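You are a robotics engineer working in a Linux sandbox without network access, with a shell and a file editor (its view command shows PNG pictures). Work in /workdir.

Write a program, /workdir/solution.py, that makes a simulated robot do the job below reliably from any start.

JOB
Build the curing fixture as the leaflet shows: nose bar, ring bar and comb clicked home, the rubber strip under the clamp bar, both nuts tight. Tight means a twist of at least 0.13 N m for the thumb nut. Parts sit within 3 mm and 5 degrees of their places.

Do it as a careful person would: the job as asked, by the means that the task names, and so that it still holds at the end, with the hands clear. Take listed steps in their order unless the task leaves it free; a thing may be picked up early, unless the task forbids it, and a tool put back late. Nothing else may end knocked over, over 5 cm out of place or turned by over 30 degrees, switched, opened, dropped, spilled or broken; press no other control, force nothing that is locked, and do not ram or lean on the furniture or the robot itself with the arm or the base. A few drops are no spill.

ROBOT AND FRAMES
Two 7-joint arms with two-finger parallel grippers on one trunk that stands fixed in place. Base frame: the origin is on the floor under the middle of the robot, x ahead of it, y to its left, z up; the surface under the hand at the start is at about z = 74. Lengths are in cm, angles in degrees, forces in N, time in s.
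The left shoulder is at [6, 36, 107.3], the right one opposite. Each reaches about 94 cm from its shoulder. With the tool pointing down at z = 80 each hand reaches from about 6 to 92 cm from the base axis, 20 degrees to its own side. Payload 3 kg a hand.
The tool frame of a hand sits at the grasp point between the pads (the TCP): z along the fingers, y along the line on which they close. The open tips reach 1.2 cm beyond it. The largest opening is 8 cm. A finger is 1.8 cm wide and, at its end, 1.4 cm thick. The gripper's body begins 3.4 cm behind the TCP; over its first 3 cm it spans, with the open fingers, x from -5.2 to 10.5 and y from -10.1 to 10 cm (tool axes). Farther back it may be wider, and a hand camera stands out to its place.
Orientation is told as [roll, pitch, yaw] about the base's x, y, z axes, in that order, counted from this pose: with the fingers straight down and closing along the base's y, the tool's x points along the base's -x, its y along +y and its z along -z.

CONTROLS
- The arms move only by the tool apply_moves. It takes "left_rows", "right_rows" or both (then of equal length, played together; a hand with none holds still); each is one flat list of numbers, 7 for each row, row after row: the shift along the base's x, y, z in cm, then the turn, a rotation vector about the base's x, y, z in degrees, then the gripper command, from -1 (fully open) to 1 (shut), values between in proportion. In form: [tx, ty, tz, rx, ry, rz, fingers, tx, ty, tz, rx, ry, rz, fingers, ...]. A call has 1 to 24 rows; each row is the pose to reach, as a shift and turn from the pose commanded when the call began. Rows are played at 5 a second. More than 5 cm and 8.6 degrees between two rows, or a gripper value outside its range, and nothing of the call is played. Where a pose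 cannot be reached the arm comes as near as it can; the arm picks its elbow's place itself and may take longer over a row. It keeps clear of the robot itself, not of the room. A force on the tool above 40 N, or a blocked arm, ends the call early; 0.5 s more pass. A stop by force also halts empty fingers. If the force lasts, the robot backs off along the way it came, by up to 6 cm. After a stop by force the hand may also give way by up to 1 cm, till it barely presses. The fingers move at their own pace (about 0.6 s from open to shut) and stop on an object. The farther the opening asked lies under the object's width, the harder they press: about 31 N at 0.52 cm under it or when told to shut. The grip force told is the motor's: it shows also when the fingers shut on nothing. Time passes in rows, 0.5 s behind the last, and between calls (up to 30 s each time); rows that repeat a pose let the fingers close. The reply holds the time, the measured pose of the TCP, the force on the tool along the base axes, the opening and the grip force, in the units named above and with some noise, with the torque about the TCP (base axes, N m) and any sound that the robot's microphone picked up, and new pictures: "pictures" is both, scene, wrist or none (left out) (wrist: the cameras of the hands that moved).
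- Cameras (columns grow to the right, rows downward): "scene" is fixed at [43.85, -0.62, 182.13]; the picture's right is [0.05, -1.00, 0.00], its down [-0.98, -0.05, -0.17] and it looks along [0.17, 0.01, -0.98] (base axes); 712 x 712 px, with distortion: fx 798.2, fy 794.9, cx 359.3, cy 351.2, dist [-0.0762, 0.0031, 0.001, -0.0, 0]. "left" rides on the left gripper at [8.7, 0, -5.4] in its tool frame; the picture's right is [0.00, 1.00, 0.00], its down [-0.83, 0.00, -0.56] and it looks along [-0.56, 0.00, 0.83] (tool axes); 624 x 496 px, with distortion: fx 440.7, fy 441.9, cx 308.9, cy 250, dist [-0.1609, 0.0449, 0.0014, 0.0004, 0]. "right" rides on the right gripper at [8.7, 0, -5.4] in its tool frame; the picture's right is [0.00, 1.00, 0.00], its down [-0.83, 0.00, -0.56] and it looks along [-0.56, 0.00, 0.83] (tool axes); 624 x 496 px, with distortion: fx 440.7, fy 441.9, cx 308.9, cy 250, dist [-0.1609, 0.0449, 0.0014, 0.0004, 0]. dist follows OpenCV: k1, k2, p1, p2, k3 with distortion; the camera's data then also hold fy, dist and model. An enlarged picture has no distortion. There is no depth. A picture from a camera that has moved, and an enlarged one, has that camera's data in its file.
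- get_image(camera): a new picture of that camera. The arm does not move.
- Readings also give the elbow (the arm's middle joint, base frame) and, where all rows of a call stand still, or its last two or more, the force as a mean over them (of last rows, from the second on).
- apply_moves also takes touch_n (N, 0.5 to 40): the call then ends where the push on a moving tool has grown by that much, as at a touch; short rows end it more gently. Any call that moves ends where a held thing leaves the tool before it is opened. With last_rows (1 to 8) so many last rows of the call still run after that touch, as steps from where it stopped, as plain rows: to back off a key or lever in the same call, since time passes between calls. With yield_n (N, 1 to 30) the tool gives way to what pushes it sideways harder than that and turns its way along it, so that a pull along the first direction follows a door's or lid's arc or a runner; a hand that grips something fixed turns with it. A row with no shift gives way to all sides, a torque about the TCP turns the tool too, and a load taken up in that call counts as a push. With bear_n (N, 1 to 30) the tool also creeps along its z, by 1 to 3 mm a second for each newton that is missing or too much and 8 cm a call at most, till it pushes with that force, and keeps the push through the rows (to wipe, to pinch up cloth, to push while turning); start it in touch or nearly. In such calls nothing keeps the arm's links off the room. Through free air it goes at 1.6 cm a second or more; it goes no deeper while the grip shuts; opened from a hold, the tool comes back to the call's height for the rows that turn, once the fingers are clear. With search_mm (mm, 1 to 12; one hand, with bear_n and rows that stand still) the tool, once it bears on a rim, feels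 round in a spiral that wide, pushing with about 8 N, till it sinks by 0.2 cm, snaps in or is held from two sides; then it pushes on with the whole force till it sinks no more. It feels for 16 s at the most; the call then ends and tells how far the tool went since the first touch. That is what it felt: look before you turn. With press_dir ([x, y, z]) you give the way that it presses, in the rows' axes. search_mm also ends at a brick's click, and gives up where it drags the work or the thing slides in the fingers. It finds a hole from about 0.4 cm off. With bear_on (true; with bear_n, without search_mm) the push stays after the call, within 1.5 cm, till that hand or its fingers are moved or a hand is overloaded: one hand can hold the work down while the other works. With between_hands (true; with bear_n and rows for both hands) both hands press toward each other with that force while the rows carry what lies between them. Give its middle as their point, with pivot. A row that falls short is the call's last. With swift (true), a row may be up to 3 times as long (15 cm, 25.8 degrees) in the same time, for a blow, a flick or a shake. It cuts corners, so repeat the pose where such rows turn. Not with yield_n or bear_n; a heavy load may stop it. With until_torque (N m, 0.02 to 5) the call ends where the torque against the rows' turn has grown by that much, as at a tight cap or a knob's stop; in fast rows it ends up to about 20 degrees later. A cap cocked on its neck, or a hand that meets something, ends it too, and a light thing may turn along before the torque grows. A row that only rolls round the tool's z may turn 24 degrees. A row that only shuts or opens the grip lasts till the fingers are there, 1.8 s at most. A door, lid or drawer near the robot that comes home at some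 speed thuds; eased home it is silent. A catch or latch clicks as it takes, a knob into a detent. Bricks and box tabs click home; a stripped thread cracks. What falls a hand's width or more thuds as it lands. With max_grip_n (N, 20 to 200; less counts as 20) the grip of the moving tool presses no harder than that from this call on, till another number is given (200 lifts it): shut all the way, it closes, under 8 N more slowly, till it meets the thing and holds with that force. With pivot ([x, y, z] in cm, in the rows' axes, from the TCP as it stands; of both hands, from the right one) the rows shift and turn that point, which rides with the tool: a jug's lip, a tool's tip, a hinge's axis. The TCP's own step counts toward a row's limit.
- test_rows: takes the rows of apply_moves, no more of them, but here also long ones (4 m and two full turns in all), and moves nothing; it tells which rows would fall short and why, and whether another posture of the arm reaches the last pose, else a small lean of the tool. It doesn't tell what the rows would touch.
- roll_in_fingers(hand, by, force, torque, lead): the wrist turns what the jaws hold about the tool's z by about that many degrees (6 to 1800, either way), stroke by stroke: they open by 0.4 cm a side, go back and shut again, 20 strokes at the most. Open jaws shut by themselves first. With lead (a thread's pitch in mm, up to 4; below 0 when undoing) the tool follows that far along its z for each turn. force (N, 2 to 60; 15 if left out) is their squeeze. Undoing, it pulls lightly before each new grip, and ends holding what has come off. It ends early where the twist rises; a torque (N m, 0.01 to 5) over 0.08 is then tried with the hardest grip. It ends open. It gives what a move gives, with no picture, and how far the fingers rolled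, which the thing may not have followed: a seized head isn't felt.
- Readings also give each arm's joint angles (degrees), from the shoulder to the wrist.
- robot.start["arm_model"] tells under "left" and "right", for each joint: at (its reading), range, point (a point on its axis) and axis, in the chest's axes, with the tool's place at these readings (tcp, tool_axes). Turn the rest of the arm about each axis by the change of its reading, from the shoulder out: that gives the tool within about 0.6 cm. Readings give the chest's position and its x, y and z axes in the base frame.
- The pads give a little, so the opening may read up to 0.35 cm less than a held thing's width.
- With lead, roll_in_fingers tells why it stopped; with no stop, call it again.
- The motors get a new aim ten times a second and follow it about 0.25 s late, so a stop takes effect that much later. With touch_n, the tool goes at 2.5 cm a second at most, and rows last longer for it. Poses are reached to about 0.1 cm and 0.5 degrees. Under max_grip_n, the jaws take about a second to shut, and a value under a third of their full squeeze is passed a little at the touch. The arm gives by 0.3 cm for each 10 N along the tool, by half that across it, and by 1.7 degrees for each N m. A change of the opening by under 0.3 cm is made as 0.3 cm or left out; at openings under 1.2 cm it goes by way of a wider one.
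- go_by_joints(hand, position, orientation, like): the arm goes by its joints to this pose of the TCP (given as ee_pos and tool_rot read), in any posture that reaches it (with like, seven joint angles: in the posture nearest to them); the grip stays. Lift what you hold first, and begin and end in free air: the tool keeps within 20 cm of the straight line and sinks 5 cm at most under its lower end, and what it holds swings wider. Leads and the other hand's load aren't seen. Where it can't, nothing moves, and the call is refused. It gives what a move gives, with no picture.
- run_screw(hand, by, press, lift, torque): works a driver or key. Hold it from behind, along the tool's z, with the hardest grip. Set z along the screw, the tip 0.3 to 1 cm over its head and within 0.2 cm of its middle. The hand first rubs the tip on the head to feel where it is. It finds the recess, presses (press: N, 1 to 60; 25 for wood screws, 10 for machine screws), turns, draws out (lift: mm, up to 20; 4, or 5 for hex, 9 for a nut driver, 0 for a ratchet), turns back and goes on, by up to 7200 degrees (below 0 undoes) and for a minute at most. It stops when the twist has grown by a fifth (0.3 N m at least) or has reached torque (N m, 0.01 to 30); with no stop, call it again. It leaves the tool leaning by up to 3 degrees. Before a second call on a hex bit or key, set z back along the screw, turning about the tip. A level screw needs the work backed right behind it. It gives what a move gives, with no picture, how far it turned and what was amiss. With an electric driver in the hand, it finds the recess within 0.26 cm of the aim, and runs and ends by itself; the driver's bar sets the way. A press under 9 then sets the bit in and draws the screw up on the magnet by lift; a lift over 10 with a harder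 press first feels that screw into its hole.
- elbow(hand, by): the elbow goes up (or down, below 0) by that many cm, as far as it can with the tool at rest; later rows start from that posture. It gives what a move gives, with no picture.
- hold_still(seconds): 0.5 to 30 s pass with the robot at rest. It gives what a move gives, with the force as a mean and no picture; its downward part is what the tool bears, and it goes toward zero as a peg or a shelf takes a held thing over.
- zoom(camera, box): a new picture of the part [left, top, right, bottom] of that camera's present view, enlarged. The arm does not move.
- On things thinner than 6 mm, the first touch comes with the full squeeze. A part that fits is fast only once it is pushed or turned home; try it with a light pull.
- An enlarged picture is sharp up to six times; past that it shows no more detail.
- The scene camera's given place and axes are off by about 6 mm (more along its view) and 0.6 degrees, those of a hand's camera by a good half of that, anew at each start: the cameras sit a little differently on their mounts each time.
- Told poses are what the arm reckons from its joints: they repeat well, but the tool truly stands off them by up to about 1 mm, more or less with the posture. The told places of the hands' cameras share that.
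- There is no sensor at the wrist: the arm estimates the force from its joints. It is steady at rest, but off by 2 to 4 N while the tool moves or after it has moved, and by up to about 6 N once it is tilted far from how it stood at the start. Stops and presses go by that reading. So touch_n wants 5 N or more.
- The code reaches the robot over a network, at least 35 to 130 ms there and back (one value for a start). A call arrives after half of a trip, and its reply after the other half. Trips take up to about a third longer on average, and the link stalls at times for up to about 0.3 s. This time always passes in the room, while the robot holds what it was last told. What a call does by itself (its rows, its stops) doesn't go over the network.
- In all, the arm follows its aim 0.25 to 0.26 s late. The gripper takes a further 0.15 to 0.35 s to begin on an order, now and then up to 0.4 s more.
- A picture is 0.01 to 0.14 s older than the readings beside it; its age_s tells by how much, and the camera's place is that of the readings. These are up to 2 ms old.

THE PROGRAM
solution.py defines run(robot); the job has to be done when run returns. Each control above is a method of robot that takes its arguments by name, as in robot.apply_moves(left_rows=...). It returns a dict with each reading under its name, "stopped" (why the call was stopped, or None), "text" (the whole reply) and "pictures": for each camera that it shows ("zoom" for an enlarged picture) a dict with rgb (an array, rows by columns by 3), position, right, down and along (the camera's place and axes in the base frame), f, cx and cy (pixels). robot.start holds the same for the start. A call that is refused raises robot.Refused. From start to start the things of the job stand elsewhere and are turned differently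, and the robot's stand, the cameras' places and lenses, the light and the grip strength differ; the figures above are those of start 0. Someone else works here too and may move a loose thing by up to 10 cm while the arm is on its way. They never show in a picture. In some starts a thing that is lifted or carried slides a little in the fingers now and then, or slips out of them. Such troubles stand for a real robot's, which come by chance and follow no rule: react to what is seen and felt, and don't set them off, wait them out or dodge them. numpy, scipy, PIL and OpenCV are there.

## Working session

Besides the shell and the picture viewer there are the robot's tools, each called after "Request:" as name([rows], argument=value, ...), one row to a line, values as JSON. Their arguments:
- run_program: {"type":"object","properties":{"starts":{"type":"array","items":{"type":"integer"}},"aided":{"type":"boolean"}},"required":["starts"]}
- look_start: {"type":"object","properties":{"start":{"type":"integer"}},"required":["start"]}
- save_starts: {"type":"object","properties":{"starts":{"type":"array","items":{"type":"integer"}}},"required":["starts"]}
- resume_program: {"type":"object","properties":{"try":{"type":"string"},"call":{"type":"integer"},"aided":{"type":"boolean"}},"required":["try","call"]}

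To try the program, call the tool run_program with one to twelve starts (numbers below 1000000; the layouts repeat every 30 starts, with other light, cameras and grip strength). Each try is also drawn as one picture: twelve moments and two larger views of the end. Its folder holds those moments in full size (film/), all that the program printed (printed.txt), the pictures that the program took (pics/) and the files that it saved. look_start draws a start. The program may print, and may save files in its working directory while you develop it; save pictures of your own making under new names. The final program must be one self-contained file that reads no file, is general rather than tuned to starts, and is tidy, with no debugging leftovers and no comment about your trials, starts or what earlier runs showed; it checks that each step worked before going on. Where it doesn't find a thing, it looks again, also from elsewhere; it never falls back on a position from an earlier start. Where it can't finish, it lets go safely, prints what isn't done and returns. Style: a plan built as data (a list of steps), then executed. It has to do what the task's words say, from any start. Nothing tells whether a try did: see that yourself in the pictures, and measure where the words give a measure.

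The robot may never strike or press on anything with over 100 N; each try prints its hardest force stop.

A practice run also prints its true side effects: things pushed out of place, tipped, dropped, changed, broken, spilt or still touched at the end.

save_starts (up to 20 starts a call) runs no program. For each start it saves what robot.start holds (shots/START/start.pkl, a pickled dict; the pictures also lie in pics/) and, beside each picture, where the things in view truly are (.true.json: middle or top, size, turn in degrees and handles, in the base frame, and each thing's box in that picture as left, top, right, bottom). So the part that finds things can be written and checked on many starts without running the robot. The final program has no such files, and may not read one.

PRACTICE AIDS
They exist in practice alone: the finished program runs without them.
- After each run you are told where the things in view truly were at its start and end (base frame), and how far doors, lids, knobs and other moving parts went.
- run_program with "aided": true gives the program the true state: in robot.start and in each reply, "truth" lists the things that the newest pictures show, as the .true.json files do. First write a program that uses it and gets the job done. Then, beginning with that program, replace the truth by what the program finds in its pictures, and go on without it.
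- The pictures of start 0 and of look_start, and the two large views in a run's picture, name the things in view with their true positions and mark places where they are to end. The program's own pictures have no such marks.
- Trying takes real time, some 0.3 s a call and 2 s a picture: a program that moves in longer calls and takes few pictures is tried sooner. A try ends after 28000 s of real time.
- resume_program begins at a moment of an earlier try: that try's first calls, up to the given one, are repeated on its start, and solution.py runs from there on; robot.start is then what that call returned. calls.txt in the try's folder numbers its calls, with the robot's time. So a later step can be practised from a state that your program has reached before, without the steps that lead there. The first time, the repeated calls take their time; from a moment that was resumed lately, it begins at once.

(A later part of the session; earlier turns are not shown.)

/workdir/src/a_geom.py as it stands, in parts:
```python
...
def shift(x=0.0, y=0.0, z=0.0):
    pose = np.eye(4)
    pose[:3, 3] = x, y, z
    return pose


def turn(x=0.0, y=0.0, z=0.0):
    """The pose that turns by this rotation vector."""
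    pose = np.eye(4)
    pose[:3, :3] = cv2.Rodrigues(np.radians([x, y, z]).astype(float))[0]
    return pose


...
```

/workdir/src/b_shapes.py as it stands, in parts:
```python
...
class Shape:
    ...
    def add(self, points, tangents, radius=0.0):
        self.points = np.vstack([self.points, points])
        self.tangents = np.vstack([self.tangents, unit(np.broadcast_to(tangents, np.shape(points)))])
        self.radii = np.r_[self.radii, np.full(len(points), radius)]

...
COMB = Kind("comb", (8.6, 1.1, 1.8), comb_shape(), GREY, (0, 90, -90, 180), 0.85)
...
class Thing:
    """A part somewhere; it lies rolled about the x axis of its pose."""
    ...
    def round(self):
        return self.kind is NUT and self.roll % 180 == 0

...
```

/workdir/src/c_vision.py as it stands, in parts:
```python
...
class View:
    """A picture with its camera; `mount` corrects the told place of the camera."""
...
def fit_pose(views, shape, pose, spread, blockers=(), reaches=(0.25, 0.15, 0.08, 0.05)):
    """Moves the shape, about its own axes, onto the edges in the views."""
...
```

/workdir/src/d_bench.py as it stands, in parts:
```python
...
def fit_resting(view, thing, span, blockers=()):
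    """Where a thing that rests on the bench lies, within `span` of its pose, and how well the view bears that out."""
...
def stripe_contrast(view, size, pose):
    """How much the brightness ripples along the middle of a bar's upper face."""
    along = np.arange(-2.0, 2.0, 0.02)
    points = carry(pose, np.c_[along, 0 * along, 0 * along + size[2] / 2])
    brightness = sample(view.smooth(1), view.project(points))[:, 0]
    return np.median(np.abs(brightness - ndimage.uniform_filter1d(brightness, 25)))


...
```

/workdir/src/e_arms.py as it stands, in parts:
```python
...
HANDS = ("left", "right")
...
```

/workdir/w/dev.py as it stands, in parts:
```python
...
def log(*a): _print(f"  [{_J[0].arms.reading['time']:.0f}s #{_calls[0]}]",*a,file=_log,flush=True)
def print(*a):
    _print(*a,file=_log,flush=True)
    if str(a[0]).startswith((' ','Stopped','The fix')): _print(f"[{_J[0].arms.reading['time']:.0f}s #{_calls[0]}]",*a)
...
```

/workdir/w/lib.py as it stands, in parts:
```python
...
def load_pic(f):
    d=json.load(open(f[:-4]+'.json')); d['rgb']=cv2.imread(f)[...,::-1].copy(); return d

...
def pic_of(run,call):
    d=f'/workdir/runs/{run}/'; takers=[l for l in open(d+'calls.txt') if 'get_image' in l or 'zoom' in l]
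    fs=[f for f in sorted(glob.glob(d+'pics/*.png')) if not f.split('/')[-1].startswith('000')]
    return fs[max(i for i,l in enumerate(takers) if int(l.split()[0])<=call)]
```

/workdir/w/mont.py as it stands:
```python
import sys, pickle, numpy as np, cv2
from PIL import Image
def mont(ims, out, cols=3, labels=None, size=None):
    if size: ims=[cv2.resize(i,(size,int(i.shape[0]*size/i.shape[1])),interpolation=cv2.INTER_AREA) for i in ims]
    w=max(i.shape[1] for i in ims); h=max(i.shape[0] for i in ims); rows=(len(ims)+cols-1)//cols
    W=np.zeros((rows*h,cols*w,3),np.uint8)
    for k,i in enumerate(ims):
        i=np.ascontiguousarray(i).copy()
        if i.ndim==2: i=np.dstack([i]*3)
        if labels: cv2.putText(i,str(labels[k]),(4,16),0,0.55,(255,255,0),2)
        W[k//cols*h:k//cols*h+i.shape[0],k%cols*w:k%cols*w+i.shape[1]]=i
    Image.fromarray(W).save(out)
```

```bash
cd /workdir && grep -n "" runs/033_start101/log.txt | sed -n '/run the first nut/,$p' | cut -c1-230 | grep -v "load \|torque" | head -120; cat /tmp/mc.txt | grep -c . ; grep '!!!' /tmp/mc.txt
```

```text
170:run the first nut down
171:  [459s #321] sight plate 0 0.75 (44.93,-3.05,76.70 h-173.6) moved [ 0.01  0.03 -0.08] o045
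172:  [459s #321] seat thumb nut foot 2.123 [0.98]
174:  [538s #331] sight plate 0 0.72 (44.82,-3.12,76.70 h-174.1) moved [ 0.11  0.06 -0.62] o046
175:  [538s #331] seat thumb nut foot 1.898 [0.98]
177:  [612s #338] step ended 
178:set the second nut on its stud
179:  [612s #338] approach thumb nut  right [  0.     0.     1.05  -0.    -0.   -20.  ] open 3.28 9 51.7
180:  [616s #340] sight thumb nut 0 0.92 (62.77,-19.56,74.70 h70.0) moved [ 0.12  0.44 -0.  ] o047
181:  [624s #347] take right thumb nut w 1.69 pose [-0.09  0.03 -1.08  0.    0.    0.  ] seen-pose [-0.03  0.01  0.02  0.02 -1.07  0.  ] True [1.0] roll 0 stripes 0.018
183:  [630s #352] sight plate 0 0.83 (44.86,-3.16,76.70 h-174.9) moved [-0.03  0.04 -0.76] o049
185:  [632s #356] sight plate 0 0.83 (44.85,-3.15,76.70 h-174.8) moved [0.02 0.   0.02] o051
186:  [635s #359] lower right (40.20,1.24,80.63 h-72.9) mouth 0.32
187:  [637s #360] apply_moves right {'bear_n': 10} pos [40.19, 1.24, 80.57] F [-1.8, -3.7, 10.8] w 1.69   
188:  [637s #360] lowered to [-0.01  0.01  0.06  0.07  0.01  0.08]
189:  [639s #362] note thumb nut 0 0.00 (40.24,1.16,79.45 h107.0) False
190:  [642s #365] sight plate 0 0.77 (44.82,-3.16,76.70 h-174.7) moved [0.04 0.02 0.04] o052
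191:  [642s #365] seat thumb nut foot 2.162 [0.93]
192:  [642s #365] step ended 
193:run the second nut down
194:  [644s #367] sight plate 0 0.80 (44.81,-3.13,76.70 h-174.6) moved [ 0.01 -0.02  0.01] o053
195:  [644s #367] seat thumb nut foot 2.155 [0.97]
196:  [714s #373] POSTURE right [80.2, 25.7, -29.2, 134.8, 31.2, 24.9, 118.9] [13.39, -16.81, 132.69] [40.19, 1.0, 80.39]
198:  [715s #374] POSTURE right [89.6, 23.1, -39.2, 135.5, 31.6, 29.2, 118.9] [11.3, -17.8, 133.9] [40.15, 0.99, 83.37]
199:  [724s #378] sight plate 0 0.75 (44.75,-3.20,76.70 h-174.7) moved [ 0.08  0.07 -0.04] o054
200:  [724s #378] seat thumb nut foot 1.915 [0.98]
202:  [806s #384] step ended 
203:tighten the first nut
204:  [819s #388] sight plate 0 0.78 (44.93,-3.25,76.70 h-174.4) moved [-0.16  0.08  0.28] o055
205:  [822s #390] apply_moves right {'bear_n': 12, 'bear_on': True, 'press_dir': [0, 0, -1]} pos [42.25, -8.65, 79.12] F [2.1, -2.1, 0.3] w 0.0   stopped in row 2 (right hand): the force on the tool passed its limit at 40 N (the r
206:  [822s #391] sight plate 0 0.78 (44.88,-3.35,76.70 h-174.4) moved [ 0.03  0.04 -0.08] o056
208:  [835s #398] stroke 39.7 False 1.69
210:  [849s #404] stroke 37.6 True 1.76
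216:  [860s #412] stroke 2.2 True 1.76
222:  [872s #422] stroke 2.2 True 1.69
227:  [882s #431] stroke 3.7 True 1.69
229:  [890s #436] step ended 
230:tighten the second nut
231:  [899s #439] sight plate 0 0.30 (44.88,-3.39,76.70 h-174.4) moved [0. 0. 0.] o057
232:  the plate is not where it was
233:  [913s #444] look_over 45 -3
234:  [916s #447] note plate 0 0.83 (42.49,-0.39,76.70 h148.7) True
235:  [930s #451] sight plate 0 0.83 (42.52,-0.44,76.70 h148.7) moved [-0.05  0.02 -0.01] o058
236:  [934s #453] apply_moves right {'bear_n': 12, 'bear_on': True, 'press_dir': [0, 0, -1]} pos [42.66, -6.71, 79.15] F [-2.0, -2.8, 11.7] w 0.0   
237:  [934s #454] sight plate 0 0.81 (42.52,-0.44,76.70 h148.7) moved [ 0.03 -0.02 -0.14] o059
239:  [943s #461] stroke 6.8 True 1.69
245:  [957s #469] stroke 40.1 False 1.76
247:  [967s #473] stroke 40.2 False 1.69
249:  [974s #477] stroke 10.1 True 1.69
255:  [987s #487] stroke 15.2 True 1.69
260:  [1001s #496] stroke 25.5 True 1.69
262:  [1010s #501] step ended 
263:try the first nut again
264:  the right hand does not get where it was sent
265:  [1030s #508] look_over 43 0
266:  [1034s #511] note plate 0 0.83 (42.53,-0.33,76.70 h148.7) True
267:  the right hand does not get where it was sent
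268:  [1062s #519] look_over 43 0
269:  [1065s #522] note plate 0 0.83 (42.53,-0.36,76.70 h148.8) True
270:  the right hand does not get where it was sent
271:  [1093s #530] look_over 43 0
272:  [1097s #533] note plate 0 0.84 (42.54,-0.35,76.70 h148.8) True
273:  the right hand does not get where it was sent
274:  [1124s #541] look_over 43 0
275:  [1129s #544] note plate 0 0.84 (42.53,-0.37,76.70 h148.7) True
276:  the right hand does not get where it was sent
277:  [1158s #552] look_over 43 0
278:  [1162s #555] note plate 0 0.83 (42.53,-0.36,76.70 h148.7) True
279:  the right hand does not get where it was sent
280:  [1190s #563] look_over 43 0
281:  [1195s #566] note plate 0 0.84 (42.53,-0.36,76.70 h148.8) True
282:  the right hand does not get where it was sent
283:  [1224s #574] look_over 43 0
284:  [1228s #577] note plate 0 0.83 (42.51,-0.37,76.70 h148.8) True
285:  the right hand does not get where it was sent
286:  [1245s #582] step ended the right hand does not get where it was sent
287:  [1256s #585] step ended 
288:Stopped: the right hand does not get where it was sent. Not done: try the first nut again; make sure that all catches still hold; take the hands clear
78
```

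```bash
cd /workdir && grep -n "" runs/033_start73/log.txt | sed -n '/tighten the first nut/,$p' | cut -c1-330 | grep -v "load \|torque" | head -60; sed -n 205p runs/033_start101/log.txt; grep -h "bear_on" runs/03[13]_*/log.txt | cut -c1-30,90-230; grep -n "POSTURE" runs/033_*/log.txt | cut -c1-170; sed -n 388,392p runs/033_start101/calls.txt | cut -c1-300
```

```text
180:tighten the first nut
181:  [772s #366] sight plate 0 0.76 (42.70,11.70,76.70 h178.0) moved [-0.14 -0.03 -0.  ] o054
182:  [775s #368] apply_moves right {'bear_n': 12, 'bear_on': True, 'press_dir': [0, 0, -1]} pos [39.34, 6.63, 79.09] F [-5.0, -4.4, 11.9] w 0.0   
183:  [775s #369] sight plate 0 0.75 (42.68,11.68,76.70 h178.0) moved [0.01 0.03 0.26] o055
185:  [788s #376] stroke 40.1 False 1.78
187:  [799s #382] stroke 25.6 True 1.7
193:  [814s #392] stroke 39.9 False 1.78
195:  [823s #396] stroke 40.0 False 1.79
197:  [833s #400] stroke 40.2 False 1.8
199:  [844s #406] stroke 25.9 True 1.7
205:  [857s #416] stroke 5.1 True 1.78
211:  [868s #426] stroke 2.5 True 1.7
216:  [880s #434] step ended 
217:tighten the second nut
218:  [889s #437] sight plate 0 0.81 (42.81,11.78,76.70 h177.5) moved [-0.14 -0.08 -0.3 ] o056
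219:  [892s #439] apply_moves right {'bear_n': 12, 'bear_on': True, 'press_dir': [0, 0, -1]} pos [45.8, 6.42, 79.15] F [-3.0, -3.2, 10.4] w 0.0   
220:  [892s #440] sight plate 0 0.80 (42.81,11.76,76.70 h177.4) moved [-0.02  0.05 -0.05] o057
222:  [906s #447] stroke 40.2 False 1.78
224:  [915s #451] stroke 40.1 False 1.7
226:  [926s #457] stroke 40.1 False 1.7
228:  [937s #463] stroke 39.8 False 1.7
230:  [950s #469] stroke 39.9 False 1.7
232:  [959s #473] stroke 39.8 False 1.74
234:  [970s #479] stroke 23.1 True 1.78
237:  [980s #484] stroke 20.5 True 1.7
243:  [994s #494] stroke 22.6 True 1.7
246:  [1005s #500] step ended 
247:try the first nut again
248:  [1014s #503] sight plate 0 0.76 (42.90,11.85,76.70 h177.6) moved [-0.11 -0.06  0.08] o058
249:  [1016s #505] apply_moves right {'bear_n': 12, 'bear_on': True, 'press_dir': [0, 0, -1]} pos [39.4, 6.89, 79.11] F [-1.3, 0.2, 1.9] w 0.37   stopped in row 2 (right hand): the force on the tool passed its limit at 40 N (the reading
250:  [1016s #506] sight plate 0 0.77 (42.91,11.85,76.70 h177.6) moved [-0.03  0.01  0.29] o059
252:  [1024s #511] stroke 6.0 True 1.7
255:  [1032s #518] stroke 6.7 True 1.7
261:  [1044s #528] stroke 9.7 True 1.7
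267:  [1056s #538] stroke 14.8 True 1.7
273:  [1072s #548] stroke 39.5 False 1.7
275:  [1078s #552] stroke 4.9 True 1.75
281:  [1091s #562] stroke 11.4 True 1.7
287:  [1103s #570] stroke 19.8 True 1.7
293:  [1118s #580] stroke 23.9 True 1.7
299:  [1133s #588] stroke 26.5 True 1.69
303:  [1144s #595] step ended 
304:make sure that all catches still hold
305:  [1144s #595] step ended 
306:take the hands clear
307:  [1149s #596] step ended 
308:The fixture is built.
  [822s #390] apply_moves right {'bear_n': 12, 'bear_on': True, 'press_dir': [0, 0, -1]} pos [42.25, -8.65, 79.12] F [2.1, -2.1, 0.3] w 0.0   stopped in row 2 (right hand): the force on the tool passed its limit at 40 N (the reading
  [805s #396] apply_moves righpos [46.3, -3.61, 79.15] F [-2.2, -2.2, 13.3] w 0.0   
  [950s #488] apply_moves righpos [53.0, -4.17, 79.14] F [-4.8, -3.5, 12.4] w 0.0   
  [1098s #584] apply_moves rig pos [46.46, -3.66, 79.16] F [-3.0, -1.5, 12.6] w 0.0   
  [783s #377] apply_moves righpos [51.05, -6.71, 79.19] F [-0.2, -0.5, 12.4] w 0.0   
  [901s #443] apply_moves righpos [57.72, -6.75, 79.21] F [-2.9, -1.2, 11.7] w 0.0   
  [992s #498] apply_moves righpos [51.25, -6.78, 79.2] F [-0.1, 1.7, 13.8] w 0.0   
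  [815s #381] apply_moves righpos [46.55, -5.56, 79.18] F [-2.2, -1.5, 11.7] w 0.0   
  [929s #448] apply_moves righpos [53.18, -5.86, 79.17] F [-5.4, -0.2, 10.7] w 0.0   
  [1007s #492] apply_moves rig pos [46.64, -5.48, 79.17] F [-3.4, -1.4, 11.6] w 0.0   
  [876s #414] apply_moves righpos [40.39, -5.97, 79.2] F [-1.3, -1.9, 11.6] w 0.0   
  [1003s #494] apply_moves rig pos [47.01, -6.36, 79.17] F [-6.5, -1.7, 12.7] w 0.0   
  [1180s #603] apply_moves rig pos [40.6, -5.94, 79.19] F [-1.0, 0.7, 14.1] w 0.0   
  [772s #357] apply_moves leftos [49.42, 16.13, 79.13] F [-5.5, 0.3, 11.7] w 0.0   
  [958s #480] apply_moves leftos [43.14, 17.55, 79.15] F [-4.3, -2.6, 10.9] w 0.0   
  [1146s #601] apply_moves lefpos [49.62, 16.1, 79.13] F [-4.9, -1.0, 13.0] w 0.0   
  [822s #390] apply_moves righpos [42.25, -8.65, 79.12] F [2.1, -2.1, 0.3] w 0.0   stopped in row 2 (right hand): the force on the tool passed its limit at 40 N (the readi
  [934s #453] apply_moves righpos [42.66, -6.71, 79.15] F [-2.0, -2.8, 11.7] w 0.0   
  [986s #465] apply_moves righpos [46.13, -4.26, 79.05] F [-4.0, -2.4, 13.1] w 0.0   
  [1145s #559] apply_moves rig pos [52.78, -4.43, 79.12] F [-4.9, -1.9, 12.1] w 0.0   
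  [1242s #619] apply_moves rig pos [46.36, -4.1, 79.0] F [-2.0, -5.3, 12.6] w 0.0   
  [821s #379] apply_moves righpos [38.97, -5.91, 79.06] F [-3.7, -2.4, 11.9] w 0.0   
  [936s #444] apply_moves righpos [45.47, -6.19, 79.12] F [-3.9, -0.7, 11.8] w 0.0   
  [1048s #507] apply_moves rig pos [39.19, -5.87, 79.06] F [-3.6, -0.6, 12.1] w 0.0   
  [775s #368] apply_moves righpos [39.34, 6.63, 79.09] F [-5.0, -4.4, 11.9] w 0.0   
  [892s #439] apply_moves righpos [45.8, 6.42, 79.15] F [-3.0, -3.2, 10.4] w 0.0   
  [1016s #505] apply_moves rig pos [39.4, 6.89, 79.11] F [-1.3, 0.2, 1.9] w 0.37   stopped in row 2 (right hand): the force on the tool passed its limit at 40 N (the readi
  [946s #460] apply_moves righpos [38.36, -2.0, 79.07] F [-1.6, -1.7, 10.0] w 0.0   
  [1080s #545] apply_moves rig pos [45.01, -2.21, 79.15] F [-3.5, -1.1, 11.7] w 0.0   
  [1184s #603] apply_moves rig pos [38.72, -1.87, 79.08] F [-2.0, -0.5, 10.8] w 0.0   
  [843s #392] apply_moves leftos [46.4, -3.02, 79.14] F [-2.3, 1.8, 12.3] w 0.0   
  [957s #456] apply_moves leftos [40.25, -1.96, 79.06] F [-1.9, 2.3, 13.7] w 0.0   
  [1098s #539] apply_moves lefpos [46.58, -3.47, 79.18] F [-4.0, 3.7, 12.3] w 0.0   
runs/033_start101/log.txt:196:  [714s #373] POSTURE right [80.2, 25.7, -29.2, 134.8, 31.2, 24.9, 118.9] [13.39, -16.81, 132.69] [40.19, 1.0, 80.39]
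runs/033_start101/log.txt:198:  [715s #374] POSTURE right [89.6, 23.1, -39.2, 135.5, 31.6, 29.2, 118.9] [11.3, -17.8, 133.9] [40.15, 0.99, 83.37]
runs/033_start110/log.txt:227:  [877s #448] POSTURE right [78.1, 30.1, -30.9, 121.3, 26.9, 35.2, 118.5] [14.7, -15.42, 131.08] [45.41, 5.57, 83.28]
runs/033_start61/log.txt:162:  [517s #311] POSTURE right [76.3, 29.2, -30.9, 122.3, 26.8, 35.0, 118.8] [15.2, -15.98, 131.39] [46.37, 3.9, 83.44]
runs/033_start61/log.txt:186:  [722s #361] POSTURE right [87.5, 27.8, -32.6, 132.4, 34.6, 27.5, 118.7] [11.38, -15.3, 132.0] [38.13, 4.09, 80.53]
runs/033_start61/log.txt:188:  [723s #362] POSTURE right [96.3, 25.6, -42.2, 133.0, 35.0, 31.8, 118.7] [9.39, -16.29, 133.16] [38.15, 4.13, 83.51]
runs/033_start73/log.txt:175:  [684s #353] POSTURE right [75.5, 32.5, -17.6, 112.4, 15.8, 36.7, 118.6] [14.29, -13.82, 129.7] [38.5, 16.46, 83.4]
runs/033_start77/log.txt:207:  [648s #393] POSTURE right [76.6, 36.4, -28.6, 115.9, 30.5, 35.1, 118.9] [15.5, -13.0, 128.4] [45.93, 7.74, 80.32]
runs/033_start77/log.txt:209:  [649s #394] POSTURE right [80.9, 33.7, -33.6, 116.7, 30.4, 38.4, 118.9] [14.21, -13.8, 129.82] [45.88, 7.7, 83.25]
runs/033_start77/log.txt:233:  [848s #443] POSTURE right [84.8, 25.2, -28.9, 128.6, 23.3, 30.9, 119.0] [11.79, -16.41, 132.8] [37.56, 7.81, 83.21]
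388 819.1 s get_image
389 820.7 s apply_moves
390 821.7 s apply_moves
391 821.8 s get_image
392 823.8 s apply_moves
```

View /workdir/runs/033_start73/film.png

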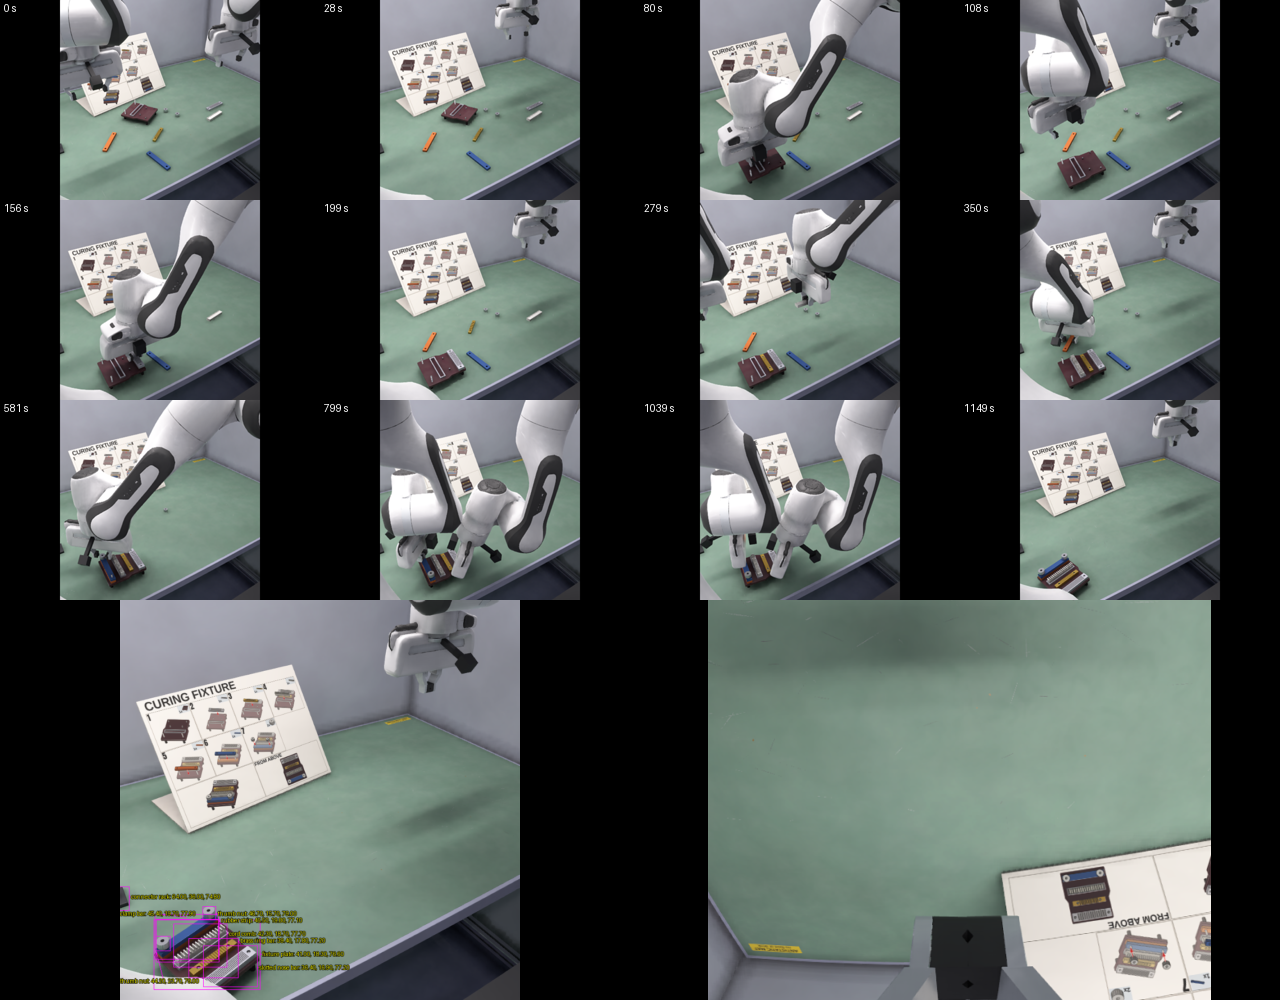

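```bash
cd /workdir && grep -h " note " runs/03[13]_*/log.txt runs/029*/log.txt | sed 's/.*note //' | awk '{n=$1; for(i=2;i<=NF;i++) if($i ~ /^\(/){s=$(i-1); r=$(i-2); break}; if(s>0) print n,r,s}' | sort | awk '{k=$1" "$2; a[k]=a[k]" "$3} END{for(k in a) print k":"substr(a[k],1,110)}'; echo; grep -h " sight " runs/03[13]_*/log.txt | sed 's/.*sight //' | awk '{n=$1; for(i=2;i<=NF;i++) if($i ~ /^\(/){s=$(i-1); r=$(i-2); break}; print n,r,s}' | sort | awk '{k=$1" "$2; a[k]=a[k]" "$3} END{for(k in a) print k":"substr(a[k],1,130)}'; grep -n "" runs/033_start110/log.txt | sed -n '/stand the comb/,/click the comb/p' | cut -c1-200; cat /tmp/mc.txt | tail -39 | cut -c1-200
```

```text
thumb 0: 0.83 0.83 0.85 0.85 0.86 0.87 0.87 0.87 0.88 0.88 0.88 0.89 0.89 0.90 0.90 0.90 0.91 0.91 0.91 0.91 0.91 0.91
clamp 0: 0.78 0.94 0.95 0.95 0.96 0.96 0.96 0.96 0.97 0.98 0.99 0.99 0.99 0.99 0.99 0.99 0.99 1.00 1.00 1.00 1.00
ring 0: 0.77 0.80 0.84 0.87 0.93 0.93 0.93 0.94 0.95 0.96 0.97 0.97 0.97 0.98 0.98 0.98 0.98 0.98 0.99 0.99 0.99 1.00
rubber 0: 0.76 0.84 0.85 0.92 0.92 0.93 0.93 0.94 0.95 0.95 0.95 0.96 0.96 0.97 0.98 0.98 0.98 0.99 0.99
comb 90: 0.72 0.73 0.74 0.75 0.77 0.80 0.86 0.87 0.87 0.87 0.87 0.88 0.88 0.88 0.89 0.89 0.90 0.93 0.95 0.97 1.00 1.00
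comb 180: 0.94
nose 0: 0.91 0.92 0.93 0.93 0.93 0.95 0.95 0.95 0.95 0.96 0.96 0.96 0.96 0.96 0.96 0.97 0.97 0.97 0.97
comb 0: 0.64 0.72 0.72 0.75 0.75 0.77 0.79 0.84 0.85 0.86 1.00 1.00 1.00 1.00
thumb 90: 0.51 0.55 0.60
comb -90: 0.72 0.93 0.94 0.95 0.96
plate 0: 0.79 0.80 0.82 0.82 0.83 0.83 0.83 0.83 0.83 0.83 0.83 0.84 0.84 0.84 0.84 0.85 0.86 0.86 0.86 0.86 0.86 0.87

thumb 0: 0.90 0.90 0.92 0.92 0.92 0.92 0.94 0.94 0.94 0.94 0.95 0.95 0.95 0.95 0.95 0.95 0.97 0.97 0.99 1.00 1.00 1.00 1.00 1.00 1.00 1.00
clamp 0: 0.74 0.99 0.99 0.99 1.00 1.00 1.00 1.00 1.00 1.00 1.00 1.00 1.00 1.00 1.00 1.00 1.00 1.00
ring 0: 0.99 0.99 0.99 0.99 1.00 1.00 1.00 1.00 1.00 1.00 1.00 1.00 1.00 1.00 1.00 1.00 1.00 1.00 1.00 1.00 1.00 1.00 1.00 1.00
rubber 0: 0.95 0.98 0.99 0.99 0.99 1.00 1.00 1.00 1.00 1.00 1.00 1.00
comb 90: 0.76 0.79 0.81 0.81 0.83 0.83 0.84 0.86 0.90 0.90
comb 180: 0.85
nose 0: 0.96 0.98 0.99 0.99 1.00 1.00 1.00 1.00 1.00 1.00 1.00 1.00 1.00 1.00 1.00 1.00
comb 0: 0.82 0.88
comb -90: 0.77 0.78 0.80 0.81 0.89
plate 0: 0.30 0.72 0.72 0.72 0.74 0.74 0.74 0.75 0.75 0.75 0.75 0.75 0.75 0.75 0.75 0.75 0.75 0.75 0.75 0.75 0.75 0.75 0.76 0.76 0.76 0.76
97:stand the comb in its pocket
98: push comb ('comb', array([-2.58,  1.53]), 'right', '(80.42,-5.97,74.55 h59.2)', '(77.84,-4.44,74.55 h59.2)')
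99:  [274s #184] approach comb  right [ -0.08  -2.77   1.14  -9.81 -12.79 -74.55] open 0.0 -81 70.3
100:  [280s #187] sight comb 90 0.79 (80.64,-5.87,74.55 h58.8) moved [ 0.21 -0.14 -0.45] o018
101:  [290s #193] look_over 78 -4
102:  [293s #196] note comb 90 0.87 (78.49,-4.43,74.55 h62.1) True
103:  [293s #196] approach comb  right [ -3.91   0.     1.09  -0.   -15.     0.  ] open 3.2 -5 64.8
104:  [300s #198] sight comb 90 0.90 (78.38,-4.43,74.55 h62.5) moved [-0.05  0.09  0.41] o019
105:  [307s #203] take right comb w 1.69 pose [ 3.42 -0.05 -2.08 -0.02 15.   -0.17] seen-pose [-0.09 -0.    0.02  0.02  0.08 -0.01] True [0.69] roll 90 stripes 0.001
106:  [309s #204] put_down right comb (65.04,-8.67,75.68 h-120.0)
107:  [316s #208] apply_moves right {'touch_n': 8} pos [65.07, -8.71, 75.69] F [-1.6, 1.4, 1.0] w 1.69   stopped in row 9 (right hand): the force on the tool changed by as much as was asked; the 
108:  [317s #209] note comb 90 0.00 (67.03,-5.40,74.55 h59.9) True
109:  [319s #210] approach comb  right [ 0.   0.   0.9  0.  -0.   0. ] open 3.2 -12 60.5
110:  [321s #212] sight comb 90 0.83 (67.06,-5.32,74.55 h60.0) moved [0.09 0.02 0.04] o020
111:  [330s #219] take right comb w 1.69 pose [-0.09 -0.01 -0.9  -0.   -0.    0.21] seen-pose [ 0.03  0.   -0.02 -0.09 -0.23 -0.01] True [0.83] roll 90 stripes 0.006
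112:  [334s #222] load comb True [0.86, 0.86] corr [-0.02 -0.04  0.04  0.09  0.04  0.05] o021
113:  [358s #238] take right comb w 1.01 pose [-0.03 -0.05 -1.18  0.    0.   -0.08] seen-pose [-0.04 -0.01  0.03  0.1   0.78 -0.04] True [0.78] roll 0 stripes 0.11
114:  [372s #243] apply_moves right {} pos [48.14, -10.0, 87.38] F [-1.6, 0.1, -0.8] w 0.0  thud stopped in row 8 (right hand): the held thing left the tool; the commanded pose is now the
115:  the comb slipped out of the right hand
116:  [372s #243] note comb 0 0.00 (48.16,-10.06,74.90 h51.2) False
117:  [375s #244] look_over 50 1
118:  [378s #247] note plate 0 0.91 (49.42,0.95,76.70 h-179.1) True
119:  [378s #248] note comb 0 0.72 (48.05,-12.41,74.90 h59.2) True
120:  [378s #248] approach comb  right [ 0.    0.    1.15  0.   -0.    0.  ] open 2.5 -15 40.8
121:  [391s #251] sight comb 0 0.82 (47.88,-12.37,74.90 h59.1) moved [-0.05  0.17 -0.06] o022
122:  [391s #251] note comb 180 0.94 (47.69,-12.66,74.90 h59.1) True
123:  the comb lies otherwise than it seemed from afar
124:  [395s #252] look_over 49 1
125:  [399s #255] note plate 0 0.90 (49.41,0.96,76.70 h-179.1) True
126:  [399s #255] approach comb  right [ 0.    0.    0.55 -0.   -0.    0.  ] open 2.5 -15 40.5
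127:  [409s #258] sight comb 180 0.85 (48.29,-11.64,74.90 h59.0) moved [ 1.19  0.   -0.08] o023
128:  [409s #258] note comb 0 0.85 (47.85,-12.38,74.90 h58.9) True
129:  the comb lies otherwise than it seemed from afar
130:  [415s #260] look_over 49 1
131:  [418s #263] note plate 0 0.90 (49.40,0.96,76.70 h-179.1) True
132:  [418s #263] approach comb  left [  0.     0.     1.15   0.    -0.   180.  ] open 2.5 -27 56.2
133:  [428s #266] sight comb 0 0.88 (47.82,-12.27,74.90 h59.3) moved [0.08 0.09 0.35] o024
134:  [438s #273] take left comb w 1.01 pose [   0.02   -0.02   -1.1    -0.     -0.   -179.76] seen-pose [ 0.01  0.    0.01  0.09 -0.03 -0.  ] True [0.89] roll 0 stripes 0.109
135:  [445s #278] load comb True [0.89, 0.89] corr [ 0.05  0.04  0.02 -0.03 -0.17  0.01] o025
136:  [445s #278] sight plate 0 0.97 (49.46,0.92,76.70 h-179.1) moved [-0.06  0.04  0.02] o026
137:  [448s #281] load comb True [0.94, 0.94] corr [-0.01  0.01 -0.02 -0.01 -0.01  0.01] o027
138:  [448s #281] sight plate 0 0.98 (49.47,0.90,76.70 h-179.1) moved [0.01 0.   0.02] o028
139:  [449s #282] lower left (49.49,2.36,78.91 h-179.4) mouth 0.42
140:  [451s #283] apply_moves left {'bear_n': 10} pos [49.52, 2.36, 78.75] F [-2.6, 3.6, 10.5] w 1.01  snap 
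141:  [451s #283] lowered to [-0.03  0.    0.16 -0.26  0.06  0.14]
142:  [453s #285] note comb 0 0.00 (49.50,2.30,77.64 h-179.2) False
143:  [456s #288] sight plate 0 0.96 (49.47,0.95,76.70 h-179.2) moved [ 0.03 -0.06 -0.12] o029
144:  [456s #288] seat comb foot 0.107 [0.77]
145:  [456s #288] step ended 
146:click the comb home
031_start65 site [49.6  4. ] ['nose bar:[-3. -1.]t33', 'comb:[-3.  1.]t35'] 6s
031_start67 site [42.  -9.6] ['ring bar:[ 1. 10.]t0'] 6s
031_start68 site [49.8  0. ] [] 3s
031_start71 site [42.  -0.6] [] 3s
031_start74 site [44.8  5.8] [] 3s
031_start80 site [49.4  0. ] [] 3s
029_start33 site [45.2 12. ] [] 4s
029_start38 site [49.6  0. ] [] 3s
029_start41 site [43.4  0.8] [] 3s
029_start50 site [49.6  8. ] [] 2s
022_start0 site [50.  -7.4] [] 4s
022_start11 site [43.2 -1. ] [] 5s
022_start20 site [49.4  0. ] ['comb:[-3.  1.]t0'] 4s
022_start28 site [47.  -1.8] [] 3s
022_start3 site [53.4  3.8] [] 2s
022_start8 site [49.6  0. ] [] 2s
027_start1 site [42.  3.] [] 2s
027_start10 site [56.2  1.4] [] 2s
027_start12 site [45.6 -4.6] [] 2s
027_start13 site [42. 12.] [] 2s
027_start14 site [44.8 12. ] [] 3s
027_start15 site [45.2  0. ] [] 4s
027_start16 site [47.   0.8] [] 3s
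027_start2 site [42.  0.] [] 3s
027_start4 site [47.  0.] [] 3s
027_start5 site [49.8  7.2] [] 2s
027_start6 site [50.  -2.2] [] 2s
027_start9 site [49.6 -7.8] [] 2s
028_start17 site [49.2  1.2] [] 2s
028_start18 site [55.6  0.6] [] 3s
028_start19 site [49.4 -1.4] [] 2s
028_start21 site [49.8 -1. ] ['clamp bar:[-6.  0.]t0'] 4s
028_start22 site [49.6 -8.4] [] 3s
028_start23 site [48.  -2.2] [] 2s
028_start24 site [45.   1.4] ['rubber strip:[-2.  1.]t-18'] 4s
028_start25 site [42.   2.4] [] 5s
028_start26 site [52.8  4.6] [] 4s
028_start27 site [55.4 -0.2] [] 3s
028_start29 site [52.  -6.2] [] 4s
```

```bash
cd /workdir && grep -h " take " runs/03[13]_*/log.txt runs/029*/log.txt | awk '{print $5, $(NF-2), $NF}' | sort | awk '{k=$1" "$2; a[k]=a[k]" "$3} END{for(k in a) print k":"a[k]}' | cut -c1-250; cat > w/t.py <<'E'
from lib import *
import re
for d in sorted(glob.glob('/workdir/runs/03[13]_*')+glob.glob('/workdir/runs/029_*')):
    run=d.split('/')[-1]; done=set()
    for l in open(d+'/log.txt'):
        m=re.search(r'#(\d+)\] (note|sight) comb (-?\d+) ([\d.]+) \((.*?) h(.*?)\)',l)
        if not m or float(m[4])==0 or m[1] in done or len(done)>4: continue
        done.add(m[1]); call=int(m[1]); f=pic_of(run,call); pic=load_pic(f)
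        sts=[s for s in sorted(glob.glob(d+'/state*.pkl')) if int(s[-8:-4])<=call]
        best=None
        for h in HANDS:
            v=View(pic,pickle.load(open(sts[-1],'rb'))['mount'][h] if sts else np.eye(4)); out=[]
            for roll in COMB.rolls:
                t=Thing(COMB,np.eye(4),roll); t.pose=shift(*map(float,m[5].split(',')[:2]),t.resting_height)@turn(z=float(m[6]))
                r=[]
                old=t.resting_height
                p,s=fit_resting(v,t,.75); q=fit_pose([v],t.shape,p,[1,1,.3,.2,.2,3],reaches=(.1,.05))
                out.append((roll,round(s,2),round(float(stripe_contrast(v,t.size,p)),3)))
            break
        print(run,call,m[2],m[3],*(f'{r}:{s:.2f}/{c:.3f}' for r,s,c in out),flush=True)
E
cd w && OMP_NUM_THREADS=1 python3 t.py
```

```text
thumb 0: 0.01 0.01 0.011 0.012 0.012 0.013 0.015 0.015 0.015 0.016 0.017 0.017 0.018 0.018 0.019 0.019 0.019 0.02 0.02 0.02 0.02 0.021 0.021 0.023 0.024 0.025 0.025 0.026
clamp 0: 0.002 0.002 0.002 0.002 0.003 0.003 0.003 0.003 0.003 0.004 0.004 0.004 0.004 0.004 0.007 0.007
shut the: clear
ring 0: 0.051 0.054 0.055 0.097 0.113 0.131 0.135 0.14 0.141 0.142 0.144 0.144 0.148 0.15 0.153 0.155 0.161 0.162 0.165 0.17 0.172 0.178 0.183 0.185
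rubber 0: 0.004 0.005 0.006 0.006 0.006 0.006 0.007 0.007 0.007 0.008 0.008 0.01 0.011 0.012
comb 90: 0.001 0.003 0.004 0.004 0.005 0.005 0.005 0.005 0.006 0.006 0.006 0.008
not the: clear clear
nose 0: 0.045 0.064 0.066 0.081 0.086 0.1 0.103 0.103 0.103 0.107 0.111 0.112 0.116 0.119 0.12 0.124 0.124 0.195
comb 0: 0.071 0.082 0.087 0.091 0.092 0.094 0.109 0.11 0.117 0.118 0.118 0.12 0.124 0.138 0.138 0.15
does the: clear clear
comb -90: 0.004 0.005 0.005 0.008 0.009
plate 0: 0.0 0.001 0.001 0.001 0.001 0.001 0.002 0.002 0.002 0.002 0.003 0.003 0.003 0.004 0.005 0.005 0.005 0.005 0.007
029_start33 18 note 90 0:0.40/0.001 90:0.98/0.002 -90:0.45/0.002 180:0.48/0.001
029_start33 168 sight 90 0:0.36/0.001 90:0.84/0.001 -90:0.57/0.001 180:0.53/0.001
029_start38 14 note 90 0:0.40/0.233 90:0.74/0.000 -90:0.46/0.001 180:0.37/0.001
029_start38 167 sight 90 0:0.58/0.007 90:0.96/0.004 -90:0.58/0.003 180:0.53/0.004
029_start38 223 note 0 0:0.25/0.001 90:0.27/0.002 -90:0.28/0.002 180:0.28/0.001
029_start38 249 note 0 0:0.35/0.002 90:0.33/0.001 -90:0.27/0.003 180:0.52/0.001
029_start38 272 note 0 0:0.35/0.001 90:0.33/0.001 -90:0.36/0.002 180:0.52/0.001
029_start41 19 note 90 0:0.42/0.223 90:0.88/0.001 -90:0.36/0.002 180:0.42/0.080
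029_start41 154 sight 90 0:0.59/0.014 90:0.75/0.001 -90:0.57/0.001 180:0.54/0.002
029_start41 316 note 0 0:0.33/0.005 90:0.24/0.001 -90:0.21/0.002 180:0.39/0.001
029_start41 328 note 0 0:0.21/0.001 90:0.17/0.001 -90:0.06/0.001 180:0.07/0.001
029_start41 340 note 90 0:0.14/0.002 90:0.20/0.002 -90:0.08/0.002 180:0.10/0.002
029_start50 14 note 90 0:0.35/0.179 90:0.99/0.001 -90:0.32/0.002 180:0.42/0.001
031_start65 11 note 90 0:0.50/0.212 90:0.92/0.001 -90:0.37/0.001 180:0.41/0.001
031_start65 179 sight 90 0:0.47/0.001 90:0.86/0.001 -90:0.64/0.001 180:0.66/0.001
031_start65 193 sight 90 0:0.46/0.002 90:0.87/0.002 -90:0.57/0.002 180:0.61/0.002
031_start67 4 note -90 0:0.38/0.002 90:0.38/0.001 -90:0.94/0.001 180:0.46/0.001
031_start67 150 sight -90 0:0.42/0.002 90:0.52/0.002 -90:0.75/0.002 180:0.60/0.002
031_start68 15 note 90 0:0.34/0.249 90:0.73/0.001 -90:0.46/0.001 180:0.38/0.001
031_start68 139 sight 90 0:0.40/0.002 90:0.66/0.002 -90:0.62/0.002 180:0.52/0.002
031_start71 19 note 90 0:0.40/0.292 90:0.74/0.001 -90:0.35/0.001 180:0.42/0.001
031_start71 165 sight 90 0:0.39/0.056 90:0.45/0.002 -90:0.50/0.002 180:0.51/0.002
031_start74 4 note 90 0:0.50/0.281 90:0.80/0.001 -90:0.40/0.001 180:0.36/0.001
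031_start74 137 sight 90 0:0.28/0.018 90:0.84/0.002 -90:0.62/0.003 180:0.68/0.003
031_start80 13 note 90 0:0.36/0.202 90:0.89/0.003 -90:0.31/0.003 180:0.38/0.003
031_start80 157 note 90 0:0.38/0.371 90:0.90/0.003 -90:0.29/0.003 180:0.33/0.068
031_start80 164 note 90 0:0.38/0.370 90:0.89/0.003 -90:0.28/0.003 180:0.40/0.101
031_start80 171 note 90 0:0.38/0.358 90:0.91/0.004 -90:0.31/0.003 180:0.37/0.117
031_start80 178 note 90 0:0.38/0.373 90:0.89/0.002 -90:0.30/0.003 180:0.32/0.030
033_start101 20 note 90 0:0.43/0.274 90:0.75/0.001 -90:0.36/0.001 180:0.44/0.001
033_start101 185 sight 90 0:0.49/0.027 90:0.76/0.001 -90:0.43/0.002 180:0.61/0.001
033_start110 15 note 90 0:0.33/0.153 90:0.78/0.001 -90:0.31/0.001 180:0.42/0.001
033_start110 187 sight 90 0:0.48/0.202 90:0.63/0.004 -90:0.48/0.004 180:0.48/0.003
033_start110 196 note 90 0:0.40/0.298 90:0.86/0.003 -90:0.33/0.003 180:0.34/0.134
033_start110 198 sight 90 0:0.47/0.003 90:0.89/0.002 -90:0.48/0.002 180:0.67/0.004
033_start110 212 sight 90 0:0.50/0.049 90:0.86/0.002 -90:0.49/0.008 180:0.65/0.003
033_start61 21 note -90 0:0.42/0.001 90:0.26/0.001 -90:0.96/0.001 180:0.45/0.001
033_start61 158 sight -90 0:0.44/0.040 90:0.40/0.001 -90:0.51/0.001 180:0.70/0.001
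033_start73 19 note 90 0:0.34/0.002 90:0.98/0.002 -90:0.47/0.003 180:0.37/0.002
033_start73 166 sight 90 0:0.48/0.004 90:0.91/0.003 -90:0.65/0.003 180:0.70/0.004
033_start77 18 note -90 0:0.28/0.001 90:0.47/0.001 -90:0.92/0.001 180:0.67/0.001
033_start77 218 sight -90 0:0.48/0.003 90:0.57/0.003 -90:0.76/0.003 180:0.67/0.003
033_start77 236 note -90 0:0.52/0.003 90:0.60/0.001 -90:0.97/0.001 180:0.59/0.001
033_start77 238 sight -90 0:0.35/0.003 90:0.57/0.003 -90:0.72/0.003 180:0.33/0.004
033_start85 4 note -90 0:0.55/0.001 90:0.56/0.001 -90:0.95/0.001 180:0.68/0.001
033_start85 135 sight -90 0:0.36/0.002 90:0.58/0.002 -90:0.89/0.002 180:0.50/0.001
```

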